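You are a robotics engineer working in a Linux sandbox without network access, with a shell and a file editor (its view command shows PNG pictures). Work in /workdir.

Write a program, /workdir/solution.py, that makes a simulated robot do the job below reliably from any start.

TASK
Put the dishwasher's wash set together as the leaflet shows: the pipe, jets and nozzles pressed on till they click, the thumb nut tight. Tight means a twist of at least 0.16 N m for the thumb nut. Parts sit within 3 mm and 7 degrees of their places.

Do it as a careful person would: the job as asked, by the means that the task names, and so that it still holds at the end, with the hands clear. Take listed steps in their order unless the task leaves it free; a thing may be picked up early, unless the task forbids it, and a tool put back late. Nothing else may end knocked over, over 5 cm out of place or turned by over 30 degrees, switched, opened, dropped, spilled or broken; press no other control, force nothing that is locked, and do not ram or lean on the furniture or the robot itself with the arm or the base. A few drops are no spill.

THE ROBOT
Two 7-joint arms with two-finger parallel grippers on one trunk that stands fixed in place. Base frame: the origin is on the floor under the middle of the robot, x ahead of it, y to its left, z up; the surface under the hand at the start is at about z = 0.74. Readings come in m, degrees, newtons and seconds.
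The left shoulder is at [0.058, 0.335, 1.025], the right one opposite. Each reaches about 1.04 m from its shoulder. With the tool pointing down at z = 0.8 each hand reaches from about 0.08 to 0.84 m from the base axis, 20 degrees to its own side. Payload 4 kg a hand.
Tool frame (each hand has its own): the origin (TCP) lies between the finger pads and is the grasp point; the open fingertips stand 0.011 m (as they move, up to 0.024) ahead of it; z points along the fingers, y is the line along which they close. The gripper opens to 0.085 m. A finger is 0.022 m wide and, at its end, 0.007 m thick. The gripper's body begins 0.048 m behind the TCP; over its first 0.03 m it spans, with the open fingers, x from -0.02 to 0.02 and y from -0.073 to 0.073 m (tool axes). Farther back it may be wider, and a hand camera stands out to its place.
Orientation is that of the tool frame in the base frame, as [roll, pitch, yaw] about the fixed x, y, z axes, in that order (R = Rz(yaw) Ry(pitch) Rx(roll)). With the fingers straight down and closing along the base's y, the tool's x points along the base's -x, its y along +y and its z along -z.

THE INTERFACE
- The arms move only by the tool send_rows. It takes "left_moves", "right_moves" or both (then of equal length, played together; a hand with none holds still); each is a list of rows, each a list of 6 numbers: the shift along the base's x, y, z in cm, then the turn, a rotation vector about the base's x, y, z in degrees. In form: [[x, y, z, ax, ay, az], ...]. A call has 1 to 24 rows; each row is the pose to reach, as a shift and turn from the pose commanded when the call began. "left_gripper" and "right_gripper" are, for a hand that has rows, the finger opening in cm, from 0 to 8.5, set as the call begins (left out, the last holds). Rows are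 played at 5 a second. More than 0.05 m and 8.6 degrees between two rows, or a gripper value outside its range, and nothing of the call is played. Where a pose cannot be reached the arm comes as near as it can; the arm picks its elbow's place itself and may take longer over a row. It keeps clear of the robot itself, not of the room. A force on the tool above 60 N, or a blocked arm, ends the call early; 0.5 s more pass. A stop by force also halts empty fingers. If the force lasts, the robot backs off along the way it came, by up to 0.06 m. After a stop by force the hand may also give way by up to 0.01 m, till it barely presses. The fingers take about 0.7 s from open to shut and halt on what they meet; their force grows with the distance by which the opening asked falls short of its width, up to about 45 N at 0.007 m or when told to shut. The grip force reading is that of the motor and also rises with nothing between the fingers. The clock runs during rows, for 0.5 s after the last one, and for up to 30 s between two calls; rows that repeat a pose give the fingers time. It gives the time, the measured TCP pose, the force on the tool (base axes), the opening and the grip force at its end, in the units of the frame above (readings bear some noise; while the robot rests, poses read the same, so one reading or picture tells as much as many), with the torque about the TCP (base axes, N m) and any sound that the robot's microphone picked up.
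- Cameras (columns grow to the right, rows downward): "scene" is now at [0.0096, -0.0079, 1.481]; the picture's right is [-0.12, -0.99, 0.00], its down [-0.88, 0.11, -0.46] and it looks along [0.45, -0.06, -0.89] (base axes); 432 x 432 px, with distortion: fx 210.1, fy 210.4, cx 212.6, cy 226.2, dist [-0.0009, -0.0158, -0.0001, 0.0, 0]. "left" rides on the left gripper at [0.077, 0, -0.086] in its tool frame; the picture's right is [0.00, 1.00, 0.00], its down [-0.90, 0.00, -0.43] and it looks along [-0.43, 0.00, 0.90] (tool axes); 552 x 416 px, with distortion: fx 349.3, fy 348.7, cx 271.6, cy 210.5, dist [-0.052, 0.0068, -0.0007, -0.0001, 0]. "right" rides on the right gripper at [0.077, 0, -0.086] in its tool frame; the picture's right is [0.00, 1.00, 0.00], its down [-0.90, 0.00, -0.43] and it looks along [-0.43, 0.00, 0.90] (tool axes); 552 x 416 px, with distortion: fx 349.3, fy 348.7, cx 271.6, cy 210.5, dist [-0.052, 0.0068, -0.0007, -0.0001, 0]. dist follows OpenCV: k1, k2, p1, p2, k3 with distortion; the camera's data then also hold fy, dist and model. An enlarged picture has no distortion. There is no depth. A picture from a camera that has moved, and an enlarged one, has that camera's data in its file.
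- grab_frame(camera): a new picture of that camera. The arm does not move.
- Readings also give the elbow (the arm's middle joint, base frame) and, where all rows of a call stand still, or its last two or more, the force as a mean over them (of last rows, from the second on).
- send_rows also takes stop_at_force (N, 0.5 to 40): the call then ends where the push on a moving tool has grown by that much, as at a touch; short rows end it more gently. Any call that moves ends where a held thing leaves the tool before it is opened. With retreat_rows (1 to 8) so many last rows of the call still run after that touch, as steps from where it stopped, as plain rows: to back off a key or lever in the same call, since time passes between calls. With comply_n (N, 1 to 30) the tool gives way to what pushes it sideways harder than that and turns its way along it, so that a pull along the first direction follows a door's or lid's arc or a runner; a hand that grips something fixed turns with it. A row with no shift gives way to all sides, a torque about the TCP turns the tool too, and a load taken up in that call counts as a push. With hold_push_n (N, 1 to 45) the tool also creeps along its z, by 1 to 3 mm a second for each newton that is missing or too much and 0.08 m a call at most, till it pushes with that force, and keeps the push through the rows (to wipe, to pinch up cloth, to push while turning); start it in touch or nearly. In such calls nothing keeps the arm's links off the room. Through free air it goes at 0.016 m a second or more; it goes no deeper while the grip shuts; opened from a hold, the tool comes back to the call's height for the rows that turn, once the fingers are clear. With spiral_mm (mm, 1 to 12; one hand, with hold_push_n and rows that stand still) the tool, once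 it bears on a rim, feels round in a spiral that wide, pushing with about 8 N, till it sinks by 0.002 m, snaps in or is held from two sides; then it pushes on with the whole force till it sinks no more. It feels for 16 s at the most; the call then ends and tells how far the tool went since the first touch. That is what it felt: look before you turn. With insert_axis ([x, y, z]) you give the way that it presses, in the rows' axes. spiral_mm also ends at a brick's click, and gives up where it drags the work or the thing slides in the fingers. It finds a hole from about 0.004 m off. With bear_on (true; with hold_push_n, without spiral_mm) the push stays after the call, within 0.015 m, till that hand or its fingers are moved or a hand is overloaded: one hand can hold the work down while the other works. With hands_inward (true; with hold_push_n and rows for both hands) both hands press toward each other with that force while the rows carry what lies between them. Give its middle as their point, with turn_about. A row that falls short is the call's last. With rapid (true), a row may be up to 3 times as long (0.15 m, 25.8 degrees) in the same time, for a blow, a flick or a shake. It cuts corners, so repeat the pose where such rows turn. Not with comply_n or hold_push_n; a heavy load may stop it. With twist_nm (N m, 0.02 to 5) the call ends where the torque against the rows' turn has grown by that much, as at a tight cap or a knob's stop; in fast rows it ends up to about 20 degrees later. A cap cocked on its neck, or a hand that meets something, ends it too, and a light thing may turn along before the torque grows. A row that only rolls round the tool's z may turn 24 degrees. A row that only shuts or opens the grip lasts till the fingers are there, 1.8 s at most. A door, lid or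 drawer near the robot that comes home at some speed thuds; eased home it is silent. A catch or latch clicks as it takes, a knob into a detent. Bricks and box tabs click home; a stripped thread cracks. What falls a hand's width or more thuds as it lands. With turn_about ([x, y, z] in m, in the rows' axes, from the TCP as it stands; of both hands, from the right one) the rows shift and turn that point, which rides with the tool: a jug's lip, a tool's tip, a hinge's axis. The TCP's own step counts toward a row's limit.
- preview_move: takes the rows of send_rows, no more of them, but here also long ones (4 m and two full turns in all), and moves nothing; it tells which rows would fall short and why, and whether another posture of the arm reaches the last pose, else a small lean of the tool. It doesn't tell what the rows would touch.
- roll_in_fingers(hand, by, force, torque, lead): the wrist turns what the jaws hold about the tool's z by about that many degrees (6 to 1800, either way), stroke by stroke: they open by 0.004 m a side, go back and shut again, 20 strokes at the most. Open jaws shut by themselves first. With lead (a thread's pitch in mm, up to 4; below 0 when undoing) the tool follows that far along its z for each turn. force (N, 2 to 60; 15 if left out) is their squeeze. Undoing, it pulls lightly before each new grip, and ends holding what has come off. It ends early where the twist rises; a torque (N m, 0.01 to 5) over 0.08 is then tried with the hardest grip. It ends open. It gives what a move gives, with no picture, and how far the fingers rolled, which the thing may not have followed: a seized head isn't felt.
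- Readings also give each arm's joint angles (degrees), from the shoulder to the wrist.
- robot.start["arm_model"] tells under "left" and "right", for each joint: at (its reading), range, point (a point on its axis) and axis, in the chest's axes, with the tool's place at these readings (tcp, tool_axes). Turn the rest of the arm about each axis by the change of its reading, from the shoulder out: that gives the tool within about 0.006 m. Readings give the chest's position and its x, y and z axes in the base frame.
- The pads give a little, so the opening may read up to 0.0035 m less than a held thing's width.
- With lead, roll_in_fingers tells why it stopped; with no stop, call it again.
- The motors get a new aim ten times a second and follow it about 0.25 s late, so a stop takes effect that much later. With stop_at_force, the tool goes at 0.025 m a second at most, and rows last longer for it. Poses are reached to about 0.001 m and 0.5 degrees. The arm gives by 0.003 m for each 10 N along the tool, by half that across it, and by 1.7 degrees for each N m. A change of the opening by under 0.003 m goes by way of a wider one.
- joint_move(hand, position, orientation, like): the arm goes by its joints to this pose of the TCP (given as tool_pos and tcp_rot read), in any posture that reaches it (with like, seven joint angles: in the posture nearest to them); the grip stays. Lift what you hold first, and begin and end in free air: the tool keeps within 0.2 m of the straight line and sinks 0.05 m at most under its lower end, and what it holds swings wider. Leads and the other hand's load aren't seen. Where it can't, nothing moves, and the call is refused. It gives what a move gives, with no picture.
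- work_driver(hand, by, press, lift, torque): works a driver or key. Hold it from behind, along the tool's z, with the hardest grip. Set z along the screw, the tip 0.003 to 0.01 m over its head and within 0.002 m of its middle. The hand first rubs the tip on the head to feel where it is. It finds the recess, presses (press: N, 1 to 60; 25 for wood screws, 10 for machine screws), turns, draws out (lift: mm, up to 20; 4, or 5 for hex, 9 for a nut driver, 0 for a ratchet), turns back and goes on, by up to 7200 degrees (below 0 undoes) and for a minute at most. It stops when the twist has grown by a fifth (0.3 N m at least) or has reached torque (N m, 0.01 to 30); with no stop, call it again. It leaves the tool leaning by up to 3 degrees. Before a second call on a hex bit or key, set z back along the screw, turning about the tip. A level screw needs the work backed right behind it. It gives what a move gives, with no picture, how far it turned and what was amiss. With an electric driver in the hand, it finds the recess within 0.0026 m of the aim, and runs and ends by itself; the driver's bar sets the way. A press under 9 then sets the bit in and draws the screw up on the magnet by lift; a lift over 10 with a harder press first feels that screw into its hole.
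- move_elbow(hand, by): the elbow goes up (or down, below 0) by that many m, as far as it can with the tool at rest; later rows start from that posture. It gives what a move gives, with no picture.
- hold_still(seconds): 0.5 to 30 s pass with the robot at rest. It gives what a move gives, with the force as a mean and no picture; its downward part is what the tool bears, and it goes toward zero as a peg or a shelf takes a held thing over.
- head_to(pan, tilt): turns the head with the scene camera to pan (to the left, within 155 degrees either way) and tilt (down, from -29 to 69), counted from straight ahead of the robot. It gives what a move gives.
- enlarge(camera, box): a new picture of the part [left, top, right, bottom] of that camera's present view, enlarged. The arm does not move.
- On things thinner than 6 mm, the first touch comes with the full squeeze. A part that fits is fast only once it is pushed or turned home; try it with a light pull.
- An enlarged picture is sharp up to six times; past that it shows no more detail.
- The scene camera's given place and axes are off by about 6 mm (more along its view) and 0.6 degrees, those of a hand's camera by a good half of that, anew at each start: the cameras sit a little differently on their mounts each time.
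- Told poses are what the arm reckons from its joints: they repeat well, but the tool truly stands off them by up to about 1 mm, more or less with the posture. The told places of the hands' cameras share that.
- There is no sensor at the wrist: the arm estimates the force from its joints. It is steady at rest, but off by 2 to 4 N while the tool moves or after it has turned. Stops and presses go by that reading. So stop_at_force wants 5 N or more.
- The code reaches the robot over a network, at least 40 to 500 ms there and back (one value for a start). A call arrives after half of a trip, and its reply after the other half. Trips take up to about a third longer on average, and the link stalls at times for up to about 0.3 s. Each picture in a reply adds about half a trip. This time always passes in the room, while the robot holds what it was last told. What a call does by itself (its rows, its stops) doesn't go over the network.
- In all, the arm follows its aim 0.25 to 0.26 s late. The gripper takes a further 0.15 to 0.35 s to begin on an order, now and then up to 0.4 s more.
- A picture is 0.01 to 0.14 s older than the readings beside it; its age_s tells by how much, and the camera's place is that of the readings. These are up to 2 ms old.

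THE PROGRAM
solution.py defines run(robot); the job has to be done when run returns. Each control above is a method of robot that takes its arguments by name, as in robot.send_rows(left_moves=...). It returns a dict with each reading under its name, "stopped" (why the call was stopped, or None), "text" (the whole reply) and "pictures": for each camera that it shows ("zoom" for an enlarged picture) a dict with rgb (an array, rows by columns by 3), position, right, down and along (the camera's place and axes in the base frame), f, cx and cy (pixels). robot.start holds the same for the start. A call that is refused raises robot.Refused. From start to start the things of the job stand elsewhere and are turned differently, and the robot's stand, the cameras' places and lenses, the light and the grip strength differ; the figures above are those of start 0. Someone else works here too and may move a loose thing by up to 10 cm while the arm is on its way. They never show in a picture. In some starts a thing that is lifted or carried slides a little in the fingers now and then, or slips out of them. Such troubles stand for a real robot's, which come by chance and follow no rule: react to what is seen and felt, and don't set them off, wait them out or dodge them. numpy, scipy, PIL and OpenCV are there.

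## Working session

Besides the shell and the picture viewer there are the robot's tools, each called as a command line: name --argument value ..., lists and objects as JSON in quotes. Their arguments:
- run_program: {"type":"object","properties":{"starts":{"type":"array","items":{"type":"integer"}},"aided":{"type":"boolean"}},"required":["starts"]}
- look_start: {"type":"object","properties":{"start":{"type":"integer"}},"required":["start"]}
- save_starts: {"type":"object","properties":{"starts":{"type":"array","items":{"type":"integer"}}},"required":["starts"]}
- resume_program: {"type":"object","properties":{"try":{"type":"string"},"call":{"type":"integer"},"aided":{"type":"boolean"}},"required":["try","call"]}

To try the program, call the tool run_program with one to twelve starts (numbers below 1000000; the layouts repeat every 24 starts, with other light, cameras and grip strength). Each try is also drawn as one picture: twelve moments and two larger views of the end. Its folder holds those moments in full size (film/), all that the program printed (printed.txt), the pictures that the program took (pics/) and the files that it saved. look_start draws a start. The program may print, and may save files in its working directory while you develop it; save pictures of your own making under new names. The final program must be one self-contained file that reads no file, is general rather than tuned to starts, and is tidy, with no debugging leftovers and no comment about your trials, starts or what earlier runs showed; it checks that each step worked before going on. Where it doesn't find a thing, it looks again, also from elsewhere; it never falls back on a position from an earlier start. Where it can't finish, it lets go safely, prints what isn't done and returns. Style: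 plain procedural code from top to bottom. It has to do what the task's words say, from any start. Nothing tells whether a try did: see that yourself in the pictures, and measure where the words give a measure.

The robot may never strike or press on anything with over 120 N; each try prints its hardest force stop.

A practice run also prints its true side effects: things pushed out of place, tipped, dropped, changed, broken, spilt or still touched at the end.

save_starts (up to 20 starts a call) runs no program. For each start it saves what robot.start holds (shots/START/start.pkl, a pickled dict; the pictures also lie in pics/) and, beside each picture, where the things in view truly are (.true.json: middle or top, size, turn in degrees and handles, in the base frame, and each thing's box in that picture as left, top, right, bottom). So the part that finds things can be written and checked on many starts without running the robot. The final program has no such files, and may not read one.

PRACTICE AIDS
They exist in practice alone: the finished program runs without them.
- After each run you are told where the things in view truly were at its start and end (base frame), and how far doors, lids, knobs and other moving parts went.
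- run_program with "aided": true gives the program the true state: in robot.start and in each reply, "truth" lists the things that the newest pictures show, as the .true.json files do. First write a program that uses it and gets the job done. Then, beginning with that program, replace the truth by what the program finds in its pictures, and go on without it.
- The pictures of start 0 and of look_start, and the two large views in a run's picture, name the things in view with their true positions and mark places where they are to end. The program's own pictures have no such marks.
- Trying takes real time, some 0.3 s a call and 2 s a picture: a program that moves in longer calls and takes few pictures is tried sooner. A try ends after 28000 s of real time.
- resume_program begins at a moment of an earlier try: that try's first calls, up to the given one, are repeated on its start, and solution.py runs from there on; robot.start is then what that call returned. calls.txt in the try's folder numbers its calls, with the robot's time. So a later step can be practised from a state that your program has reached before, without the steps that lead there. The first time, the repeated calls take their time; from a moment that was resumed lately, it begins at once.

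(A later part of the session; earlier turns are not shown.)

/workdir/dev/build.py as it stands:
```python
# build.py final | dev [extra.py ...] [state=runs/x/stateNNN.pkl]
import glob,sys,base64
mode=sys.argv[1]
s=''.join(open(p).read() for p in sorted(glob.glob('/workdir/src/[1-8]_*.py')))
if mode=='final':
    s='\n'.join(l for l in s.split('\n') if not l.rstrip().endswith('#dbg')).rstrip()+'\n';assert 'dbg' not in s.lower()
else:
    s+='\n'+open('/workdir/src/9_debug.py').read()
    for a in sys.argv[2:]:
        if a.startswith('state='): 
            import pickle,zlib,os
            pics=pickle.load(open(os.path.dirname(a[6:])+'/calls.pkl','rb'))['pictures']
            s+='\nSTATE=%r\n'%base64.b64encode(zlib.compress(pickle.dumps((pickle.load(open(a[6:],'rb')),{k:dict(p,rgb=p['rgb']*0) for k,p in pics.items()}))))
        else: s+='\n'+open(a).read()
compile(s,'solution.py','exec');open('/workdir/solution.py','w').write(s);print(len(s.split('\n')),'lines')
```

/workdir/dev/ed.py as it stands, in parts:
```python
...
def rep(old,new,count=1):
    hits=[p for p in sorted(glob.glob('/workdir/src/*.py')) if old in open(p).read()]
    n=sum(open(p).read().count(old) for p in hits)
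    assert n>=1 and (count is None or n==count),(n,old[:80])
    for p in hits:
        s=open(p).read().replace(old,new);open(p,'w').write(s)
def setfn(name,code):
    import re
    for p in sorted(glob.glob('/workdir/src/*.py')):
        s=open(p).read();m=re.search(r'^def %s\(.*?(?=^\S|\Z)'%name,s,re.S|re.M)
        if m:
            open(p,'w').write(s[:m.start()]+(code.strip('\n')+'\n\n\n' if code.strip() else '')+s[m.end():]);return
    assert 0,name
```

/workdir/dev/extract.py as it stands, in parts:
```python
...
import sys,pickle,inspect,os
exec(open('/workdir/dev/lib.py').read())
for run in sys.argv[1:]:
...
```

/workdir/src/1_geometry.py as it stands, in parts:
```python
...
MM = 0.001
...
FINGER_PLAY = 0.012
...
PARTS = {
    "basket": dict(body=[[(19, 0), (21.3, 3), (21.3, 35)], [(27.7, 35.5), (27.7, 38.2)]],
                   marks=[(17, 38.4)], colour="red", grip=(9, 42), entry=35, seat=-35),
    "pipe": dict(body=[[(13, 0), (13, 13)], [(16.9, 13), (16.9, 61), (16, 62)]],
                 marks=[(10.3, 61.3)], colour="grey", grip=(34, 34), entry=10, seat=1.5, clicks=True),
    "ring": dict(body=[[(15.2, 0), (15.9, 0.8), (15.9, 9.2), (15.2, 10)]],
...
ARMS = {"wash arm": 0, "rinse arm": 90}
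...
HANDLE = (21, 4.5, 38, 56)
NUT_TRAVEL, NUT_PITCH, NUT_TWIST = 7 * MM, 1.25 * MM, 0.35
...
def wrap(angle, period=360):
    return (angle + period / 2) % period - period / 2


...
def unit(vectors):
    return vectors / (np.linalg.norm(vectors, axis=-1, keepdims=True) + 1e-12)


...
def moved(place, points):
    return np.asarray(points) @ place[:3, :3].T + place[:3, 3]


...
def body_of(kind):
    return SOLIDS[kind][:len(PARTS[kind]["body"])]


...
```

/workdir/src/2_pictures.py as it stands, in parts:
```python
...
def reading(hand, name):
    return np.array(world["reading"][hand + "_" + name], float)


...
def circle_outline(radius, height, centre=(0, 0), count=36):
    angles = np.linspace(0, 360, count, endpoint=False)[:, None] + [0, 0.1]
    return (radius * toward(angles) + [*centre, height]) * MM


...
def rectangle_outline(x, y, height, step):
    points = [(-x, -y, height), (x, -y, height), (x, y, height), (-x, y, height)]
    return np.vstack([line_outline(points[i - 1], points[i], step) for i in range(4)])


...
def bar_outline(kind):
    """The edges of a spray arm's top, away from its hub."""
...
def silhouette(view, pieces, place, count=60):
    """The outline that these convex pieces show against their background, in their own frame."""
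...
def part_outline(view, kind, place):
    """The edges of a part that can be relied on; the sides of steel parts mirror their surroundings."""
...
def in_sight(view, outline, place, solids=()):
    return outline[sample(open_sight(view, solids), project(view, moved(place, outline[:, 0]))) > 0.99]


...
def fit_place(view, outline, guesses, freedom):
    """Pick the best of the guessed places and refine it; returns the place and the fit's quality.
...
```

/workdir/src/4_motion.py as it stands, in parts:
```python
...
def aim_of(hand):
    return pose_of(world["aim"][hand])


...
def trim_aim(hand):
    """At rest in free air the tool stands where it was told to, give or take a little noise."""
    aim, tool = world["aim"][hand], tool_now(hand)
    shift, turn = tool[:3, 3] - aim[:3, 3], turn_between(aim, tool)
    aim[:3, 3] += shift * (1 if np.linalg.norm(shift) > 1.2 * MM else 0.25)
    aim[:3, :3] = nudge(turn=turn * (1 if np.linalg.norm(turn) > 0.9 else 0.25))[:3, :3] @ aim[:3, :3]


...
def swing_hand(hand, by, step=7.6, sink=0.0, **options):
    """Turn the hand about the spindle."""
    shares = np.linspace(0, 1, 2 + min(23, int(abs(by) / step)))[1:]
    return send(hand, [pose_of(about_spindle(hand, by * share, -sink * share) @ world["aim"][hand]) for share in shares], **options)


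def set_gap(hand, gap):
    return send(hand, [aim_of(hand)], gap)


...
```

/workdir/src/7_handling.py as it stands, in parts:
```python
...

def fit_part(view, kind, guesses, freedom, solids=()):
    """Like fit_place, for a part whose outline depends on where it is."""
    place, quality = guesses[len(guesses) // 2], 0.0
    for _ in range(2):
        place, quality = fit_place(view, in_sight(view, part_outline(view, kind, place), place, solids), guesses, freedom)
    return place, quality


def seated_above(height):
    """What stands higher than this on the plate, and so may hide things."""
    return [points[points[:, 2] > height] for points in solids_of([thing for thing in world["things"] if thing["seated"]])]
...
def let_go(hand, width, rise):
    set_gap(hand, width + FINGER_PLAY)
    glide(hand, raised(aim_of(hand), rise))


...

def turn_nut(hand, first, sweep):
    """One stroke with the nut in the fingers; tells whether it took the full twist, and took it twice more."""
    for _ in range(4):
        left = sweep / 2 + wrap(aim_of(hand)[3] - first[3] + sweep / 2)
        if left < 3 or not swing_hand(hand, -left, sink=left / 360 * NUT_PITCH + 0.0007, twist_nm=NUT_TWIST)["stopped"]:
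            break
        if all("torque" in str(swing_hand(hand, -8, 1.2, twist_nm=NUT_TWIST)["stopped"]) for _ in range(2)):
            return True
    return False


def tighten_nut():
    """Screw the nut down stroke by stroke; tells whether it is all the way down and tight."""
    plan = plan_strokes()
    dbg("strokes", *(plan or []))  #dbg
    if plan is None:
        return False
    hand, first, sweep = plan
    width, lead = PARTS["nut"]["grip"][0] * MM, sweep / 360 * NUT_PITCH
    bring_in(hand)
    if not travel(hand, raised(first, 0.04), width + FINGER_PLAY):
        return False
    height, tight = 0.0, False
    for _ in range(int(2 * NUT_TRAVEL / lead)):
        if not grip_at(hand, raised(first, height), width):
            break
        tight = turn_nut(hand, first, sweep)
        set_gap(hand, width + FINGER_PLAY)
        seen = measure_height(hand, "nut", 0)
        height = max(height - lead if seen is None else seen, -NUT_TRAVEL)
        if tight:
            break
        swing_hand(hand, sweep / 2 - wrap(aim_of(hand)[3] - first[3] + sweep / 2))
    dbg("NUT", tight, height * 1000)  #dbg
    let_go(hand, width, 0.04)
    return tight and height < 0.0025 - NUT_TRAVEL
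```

```bash
cd /workdir; sed -n "/===== ('ring'/,/===== ('wash/p" runs/017_start2/log.txt | cut -c1-230; echo; sed -n "/===== ('pipe'/,/===== ('ring/p" runs/017_start7/log.txt | cut -c1-230; echo;  sed -n "/===== ('nozzle', 3/,/===== tight/p" runs/017_start3/log.txt | cut -c1-230; ls runs/017_start3/d0{88,89}* runs/017_start3/d101* runs/017_start3/d249* runs/017_start3/d188* runs/017_start7/d187*; cat dev/ov.py
```

```text
72 161 ===== ('ring', 0)
72 161 plan left  1.69 0.032 [412.1 380.8 765.3 y-45 t0] [479.6 -2.3 883.3 y-87 t0] 0.024
72 161 route right 12 cost 12.3 room 26.9 strain 0.107 to [404.4 -465.0 1030.0 y-23 t0]
73 170 route left 5 cost 5.33 room 30 strain 0.108 to [412.1 380.8 835.3 y-45 t0]
75 172 seen left wash arm 0.35 (331 280); rinse arm 0.23 (416 376); ring 0.99 (412 380); jet 0.96 (477 520)
76 172 measured ring <413.8 379.7 740.3 y0.0 t0.0> 1
77 178    >  {'stop_at_force': 12} [413.7 379.5 765.3 y-45 t0] F (0.9 0.7 0.9) T (-0.06 0.16 0.03) gap 44
78 180 gripped (-0.0019 -0.172 0.0932) 0 (1 0.5 1.8)
80 183 plan left  1.48 0.032 [413.8 379.7 765.3 y-60 t0] [479.6 -2.3 883.3 y-102 t0] 0.024
80 183 route left 2 cost 2.33 room 30 strain 0 to [413.8 379.7 835.3 y-60 t0]
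82 190 seen left wash arm 0.33 (379 284); rinse arm 0.24 (340 344); ring 0.83 (330 349)
82 190 plan left  2.07 0.032 [330.4 349.4 765.3 y-75 t0] [479.6 -2.3 883.3 y-117 t0] 0.024
82 190 route left 3 cost 3.33 room 30 strain 0.472 to [330.4 349.4 835.3 y-75 t0]
84 199 seen left wash arm 0.30 (459 288); rinse arm 0.31 (336 348); ring 0.99 (330 350)
85 199 measured ring <331.0 349.5 740.3 y0.0 t0.0> 1
86 204    >  {'stop_at_force': 12} [330.1 349.3 765.8 y-75 t0] F (1.4 0.2 0.3) T (-0.12 0.17 0.3) gap 44
87 206 gripped (-0.526 -0.173 0.493) 29.5 (0.9 0.8 0.2)
88 208 route left 13 cost 25.6 room 23.8 strain 1.2 to [480.0 -3.2 998.7 y-117 t-0]
90 212 held ring (0.269 -0.223 -1.14) 1.12 0.987
91 212 plate 0 <-0.0 0.0 0.0 y-0.0 t0.0> 0
92 218    >  {'stop_at_force': 9} [480.5 -2.8 907.0 y-117 t1] F (-0.8 -1 0.7) T (0.24 -0.03 -0.01) gap 29.5
92 218 pushed (-0.0918 -0.206 23.2) drop 24 None
95 221 seated ring <-0.4 0.2 1.9 y-0.0 t0.0> 0.914
95 221 ===== ('wash arm', 0)

58 109 ===== ('pipe', 0)
58 109 plan right  0.58 0.034 [574.9 -517.6 799.1 y0 t0] [382.5 -19.0 849.6 y44 t0] 0
58 109 route right 14 cost 14.3 room 29.8 strain 0 to [574.9 -517.6 869.1 y0 t0]
60 114 seen right wash arm 0.20 (555 -517); rinse arm 0.23 (547 -517); nozzle 0.94 (554 -376); spacer 0.73 (555 -514); pipe 0.71 (576 -514); ring 0.45 (549 -506)
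61 114 measured pipe <576.1 -515.0 741.8 y0.0 t0.0> 0.906
62 119    >  {'stop_at_force': 12} [575.9 -514.6 798.8 y0 t-0] F (-1 -2.1 0.5) T (0.15 -0.19 0.27) gap 45.6
63 121 gripped (-0.163 0.4 -0.0572) 0 (-0.8 -1.8 0.6)
65 124 plan right  0.542 0.034 [576.1 -515.0 799.1 y-15 t0] [382.5 -19.0 849.6 y44 t0] 0
65 124 route right 2 cost 2.33 room 30 strain 0 to [576.1 -515.0 869.1 y-15 t0]
67 126 seen right wash arm 0.17 (643 -529); rinse arm 0.17 (635 -537); nozzle 0.88 (554 -376); spacer 0.86 (643 -532); pipe 0.85 (642 -531)
67 126 plan right  0.668 0.034 [641.5 -530.6 799.1 y-15 t0] [382.5 -19.0 849.6 y44 t0] 0
67 126 route right 2 cost 2.33 room 30 strain 0 to [641.5 -530.6 869.1 y-15 t0]
69 130 seen right wash arm 0.22 (635 -529); rinse arm 0.24 (631 -525); pipe 0.86 (643 -531); spacer 0.74 (623 -527)
70 130 measured pipe <643.7 -531.2 741.8 y0.0 t0.0> 0.948
71 134    >  {'stop_at_force': 12} [643.9 -531.2 798.9 y-15 t0] F (-0.3 -0.8 0.9) T (0.16 0 -0.05) gap 46
72 136 gripped (0.0682 -0.0356 -0.0572) 33.6 (-0.8 -0.9 1.7)
73 138 route right 16 cost 16.3 room 16.7 strain 0 to [382.6 -18.9 884.5 y44 t0]
75 143 held pipe (0.211 -0.043 0.271) 0.157 1
76 143 plate 25 <-0.2 -0.0 -0.1 y-0.0 t0.0> 1
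77 146    >  {'stop_at_force': 13} [383.4 -18.1 846.6 y44 t0] F (2.5 2.1 -5.5) T (0.04 0.06 -0.01) gap 33.1 heard: snap stopped in row 4 (right hand): the force on the tool changed by as much as was asked; the commanded pose now l
77 146 pushed (1.14 0.887 -2.55) drop 0 snap
80 149 seated pipe <-0.9 0.6 -0.5 y0.0 t0.0> 0.939
80 149 ===== ('ring', 0)

234 508 ===== ('nozzle', 3)
234 508 plan left  2.64 0.014 [496.3 -382.4 769.6 y-75 t36] [822.2 36.2 959.6 y-13 t36] 0
234 508 route right 13 cost 13.3 room 30 strain 0.35 to [408.4 -453.9 1030.0 y81 t0]
235 513 route left 24 cost 60.2 room 6.19 strain 0.239 to [496.3 -382.4 839.6 y-75 t36]
238 523 seen left nozzle 0.99 (499 -388)
239 523 measured nozzle <499.2 -388.4 740.8 y0.0 t0.0> 1
240 528    >  {'stop_at_force': 12} [497.6 -380.8 768.8 y-75 t36] F (0.7 0.5 0) T (-0.08 0.05 -0.03) gap 26.3
241 530 gripped (-0.0647 0.497 -0.621) 14.1 (-0.6 0.4 0.2)
242 532 route left 13 cost 49.9 room 12.8 strain 0.169 to [797.2 42.2 991.0 y-13 t36]
244 538 held nozzle (-0.0627 0.0954 -2.43) 0.217 1
244 538 stud 96 <1.5 0.5 0.0 y-0.0 t0.0> 0.781
245 543    >  {'stop_at_force': 13} [822.5 35.8 952.1 y-14 t37] F (-2.1 1.1 2.3) T (-0.18 -0.16 0.07) gap 14.1 heard: snap stopped in row 5 (left hand): the force on the tool changed by as much as was asked; the commanded pose now
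245 543 pushed (-0.627 -0.926 -9.3) drop 0 snap
249 547 seated nozzle <-2.4 -23.3 6.0 y-12.0 t0.0> 0
249 547 ===== ('nut', 0)
249 547 plan left  1.94 0.029 [381.4 -50.9 771.9 y-120 t20] [714.7 32.8 973.9 y-28 t20] 0
249 547 route left 18 cost 18.3 room 30 strain 0.358 to [381.4 -50.9 841.9 y-120 t20]
251 554 seen left nut 0.98 (380 -53)
252 554 measured nut <379.5 -53.6 740.8 y0.0 t0.0> 0.932
253 559    >  {'stop_at_force': 12} [381.2 -50.2 772.1 y-120 t20] F (-0.2 2.5 -2) T (-0.46 -0.07 0) gap 40.7
254 561 gripped (0.307 0.923 0.5) 28.5 (0.2 0.9 -2.3)
255 562 route left 16 cost 16.3 room 25 strain 0.207 to [713.8 33.3 1006.4 y-28 t20]
257 567 held nut (0.113 0.0718 0.214) -0.355 0.971
258 567 plate 99 <-0.5 0.2 -0.4 y0.1 t0.0> 1
259 571    >  {'stop_at_force': 9} [714.3 33.3 974.8 y-28 t20] F (-0.2 -1 4) T (0.18 0 0.06) gap 28.5
259 571 pushed (0.318 -0.444 1.02) drop 0 None
262 574 seated nut <-0.2 0.6 -0.9 y-0.0 t0.0> 0.841
262 574 ===== tighten
runs/017_start3/d088_065_fit_part.jpg
runs/017_start3/d088_066_fit_part.jpg
runs/017_start3/d101_069_fit_part.jpg
runs/017_start3/d101_070_fit_part.jpg
runs/017_start3/d188_119_fit_part.jpg
runs/017_start3/d188_120_fit_part.jpg
runs/017_start7/d187_117_fit_part.jpg
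runs/017_start7/d187_118_fit_part.jpg
# ov.py cols crop scale pattern run... : montage of overlays for log lines matching a pattern
import sys,re,glob,cv2,numpy as np
cols,crop,sc,pat=int(sys.argv[1]),float(sys.argv[2]),float(sys.argv[3]),sys.argv[4]
ims=[]
for run in sys.argv[5:]:
    d=run if run.startswith('/') else '/workdir/runs/'+run
    for l in open(d+'/log.txt'):
        if re.search(pat,l):
            fs=sorted(glob.glob('%s/d%03d_*'%(d,int(l.split()[0]))))
            if not fs: continue
            im=cv2.imread(fs[-1]);h,w=im.shape[:2]
            if crop: r=int(h*crop/2);im=im[h//2-r:h//2+r,w//2-r:w//2+r]
            im=cv2.resize(im,None,fx=sc,fy=sc,interpolation=cv2.INTER_AREA)
            cv2.putText(im,run[-7:]+' '+l.split()[0]+' '+l.split()[-1],(2,12),0,.42,(0,255,255),1);ims.append(im)
h=max(i.shape[0] for i in ims);w=max(i.shape[1] for i in ims);M=np.zeros((h*((len(ims)+cols-1)//cols),w*cols,3),np.uint8)
for k,i in enumerate(ims): M[k//cols*h:k//cols*h+i.shape[0],k%cols*w:k%cols*w+i.shape[1]]=i
cv2.imwrite('/tmp/a.png',M);print(M.shape)ls: cannot access 'runs/017_start3/d089*': No such file or directory
ls: cannot access 'runs/017_start3/d249*': No such file or directory
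```

```bash
cd /workdir; python dev/ov.py 3 0 0.9 "(measured|held) (wash|rinse) arm" 017_start3 017_start7
```

```text
(1500, 1491, 3)
```

View /tmp/a.png

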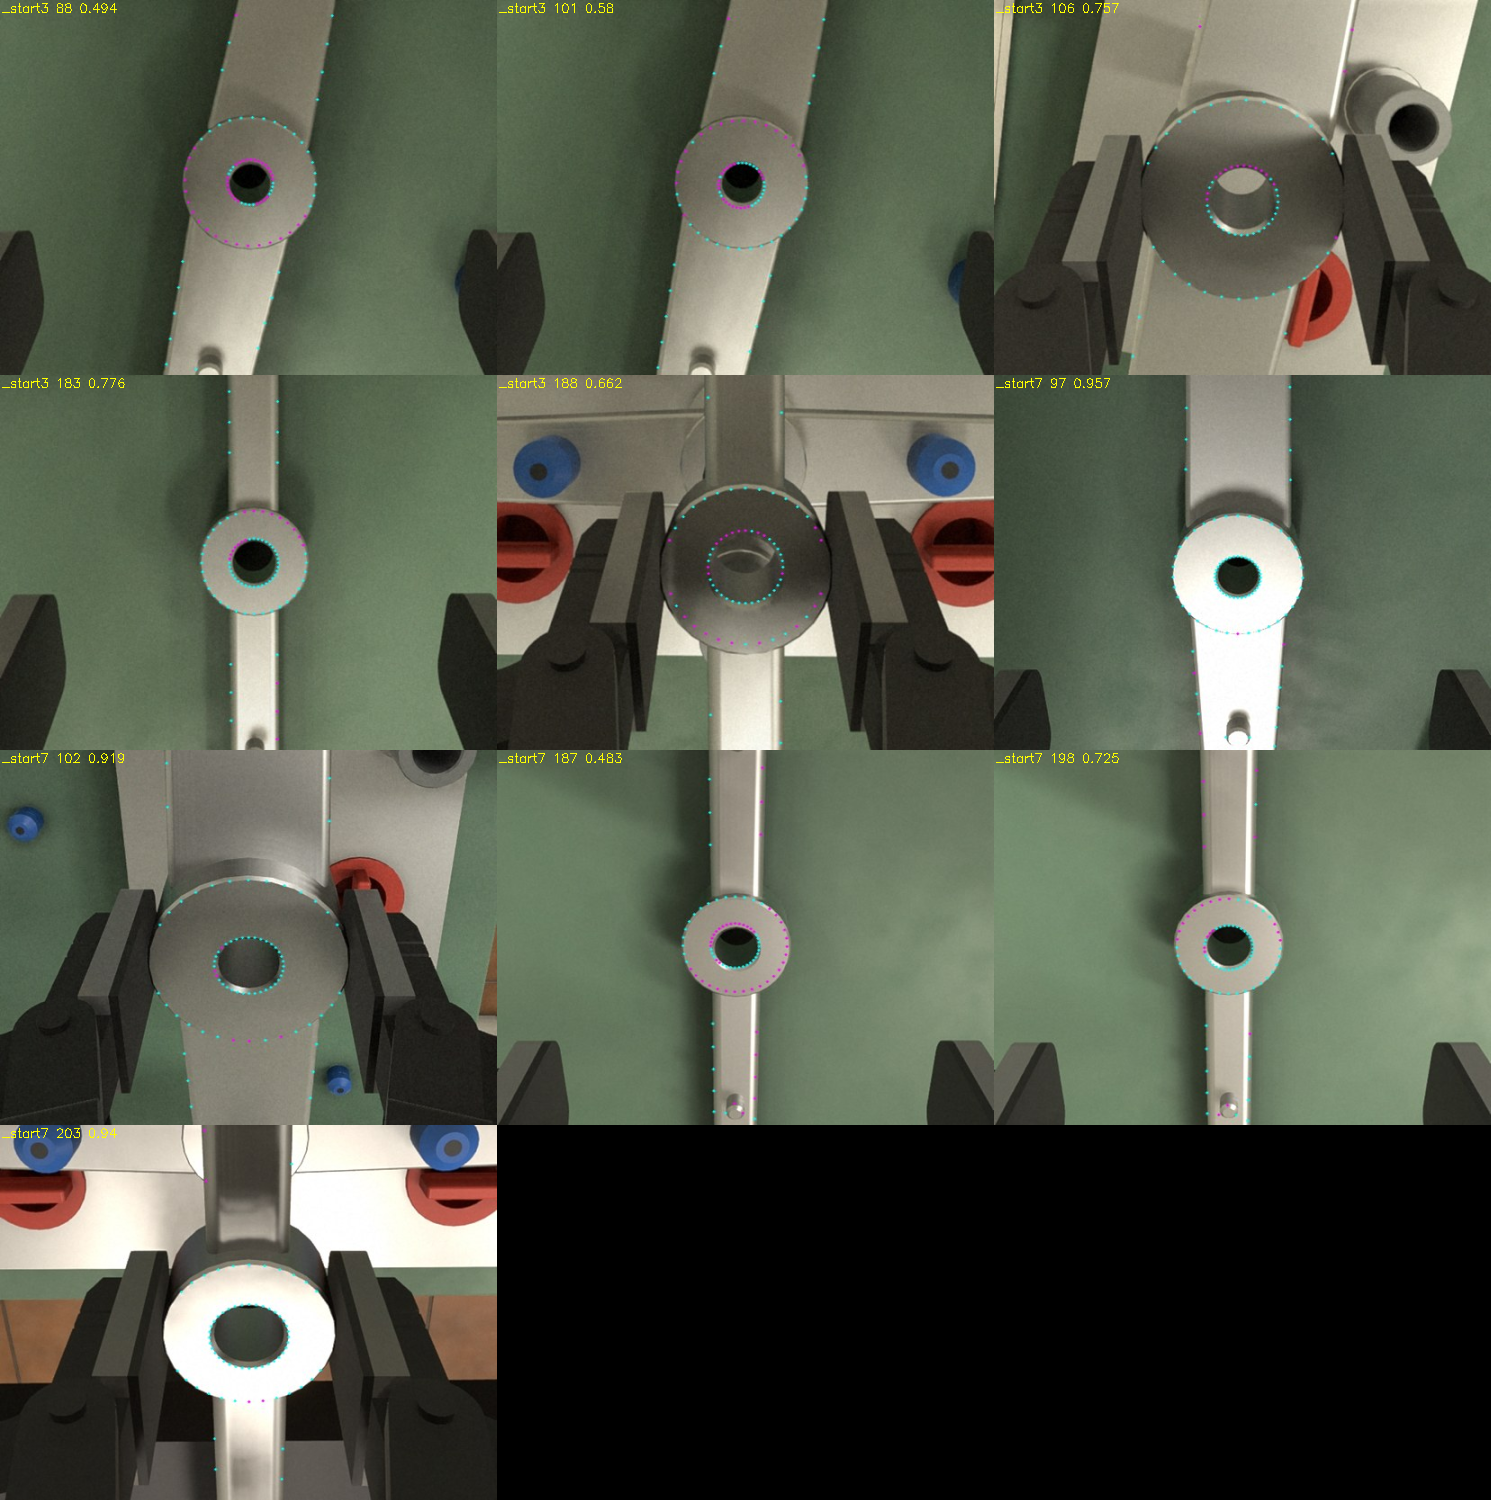

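```bash
cd /workdir; cat > /tmp/e.py <<'E'
import sys; sys.path.insert(0,'/workdir/dev')
from ed import *
setfn('part_outline','''def part_outline(view, kind, place, bevel=0.0):
    """The edges of a part that can be relied on; the sides of steel parts mirror their surroundings."""
    edges = [bar_outline(kind)[::3] if kind in ARMS else silhouette(view, body_of(kind), place)]
    eye = moved(np.linalg.inv(place), view["frame"][:3, 3])
    if unit(eye)[2] > 0.3:
        edges += [circle_outline(r + side * bevel, z - bevel) for (r, z), side in zip(PARTS[kind]["marks"], (1, -1))]
        if kind == "basket":
            edges[-1] = edges[-1][np.abs(edges[-1][:, 0, 1]) > 9 * MM]
            edges.append(rectangle_outline(HANDLE[0], HANDLE[1] - 0.5, HANDLE[3], 2))
    return np.vstack(edges)
''')
setfn('fit_part','''def fit_part(view, kind, guesses, freedom, solids=()):
    """Like fit_place, for a part whose outline depends on where it is. The light decides which
    edge of a steel hub's bevel shows."""
    place, fits = guesses[len(guesses) // 2], []
    for bevel in (0, 0, 0.4, 0.75) if kind in ARMS else (0, 0):
        outline = in_sight(view, part_outline(view, kind, place, bevel), place, solids)
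        place, quality = fit_place(view, outline, guesses, freedom)
        fits.append((place, quality))
    return max(fits[1:], key=lambda fit: fit[1])
''')
setfn('turn_nut','''def turn_nut(hand, first, sweep):
    """One stroke with the nut in the fingers. Tells whether the nut stood firm: it stopped the hand
    with the full twist three times running, or its corners forced the fingers apart."""
    narrowest, stops = reading(hand, "finger_gap"), 0
    while stops or stroke_left(hand, first, sweep) > 3:
        by, step = (8, 1.2) if stops else (stroke_left(hand, first, sweep), 7.6)
        stopped = swing_hand(hand, -by, step, by / 360 * NUT_PITCH, twist_nm=NUT_TWIST)["stopped"]
        stops = stops + 1 if stopped else 0
        narrowest = min(narrowest, reading(hand, "finger_gap"))
        if stopped and "torque" not in stopped:
            break
        if stops == 3 or reading(hand, "finger_gap") > narrowest + 0.0007:
            return True
    return False
''')
rep('''def turn_nut(hand''','''def stroke_left(hand, first, sweep):
    return sweep / 2 + wrap(aim_of(hand)[3] - first[3] + sweep / 2)


def turn_nut(hand''')
rep('''        set_gap(hand, width + FINGER_PLAY)
        seen = measure_height''','''        set_gap(hand, width + FINGER_PLAY)
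        trim_aim(hand)
        seen = measure_height''')
rep("swing_hand(hand, sweep / 2 - wrap(aim_of(hand)[3] - first[3] + sweep / 2))","swing_hand(hand, sweep - stroke_left(hand, first, sweep))")
E
python /tmp/e.py; sed -n '/===== tighten/,/NUT/p' runs/017_start3/log.txt | grep "seated nut" | awk '{printf "%s ",$7}'; echo;  sed -n '/===== tighten/,/NUT/p' runs/017_start7/log.txt | grep "seated nut" | awk '{printf "%s ",$7}'; cat dev/ed.py
```

```text
-0.3 -0.7 -1.5 -1.4 -2.0 -1.8 -1.7 -2.6 -3.1 -3.5 -3.4 -4.1 -4.1 -4.7 -4.6 -5.2 -5.3 -5.9 -6.1 -6.5 -6.9 -7.5 -7.4 -7.9 
-0.5 -1.1 -1.6 -2.3 -2.9 -3.6 -4.3 -4.6 -5.3 -6.0 -6.7 -7.3 -7.4 -7.3 -7.5 -7.3 -7.3 -7.2 -7.5 import glob
def rep(old,new,count=1):
    hits=[p for p in sorted(glob.glob('/workdir/src/*.py')) if old in open(p).read()]
    n=sum(open(p).read().count(old) for p in hits)
    assert n>=1 and (count is None or n==count),(n,old[:80])
    for p in hits:
        s=open(p).read().replace(old,new);open(p,'w').write(s)
def setfn(name,code):
    import re
    for p in sorted(glob.glob('/workdir/src/*.py')):
        s=open(p).read();m=re.search(r'^def %s\(.*?(?=^\S|\Z)'%name,s,re.S|re.M)
        if m:
            open(p,'w').write(s[:m.start()]+(code.strip('\n')+'\n\n\n' if code.strip() else '')+s[m.end():]);return
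    assert 0,name
```

```bash
cd /workdir; cat > /tmp/e.py <<'E'
import sys; sys.path.insert(0,'/workdir/dev')
from ed import *
rep("swing_hand(hand, -by, step, by / 360 * NUT_PITCH, twist_nm","swing_hand(hand, -by, step, by * (NUT_PITCH / 360 + 0.0007 / sweep), twist_nm")
E
python /tmp/e.py; python dev/build.py dev; df -h /workdir | tail -1; du -sh runs
```

```text
1654 lines
/dev/vda        252G  2.3G   79G   3% /
701M	runs
```

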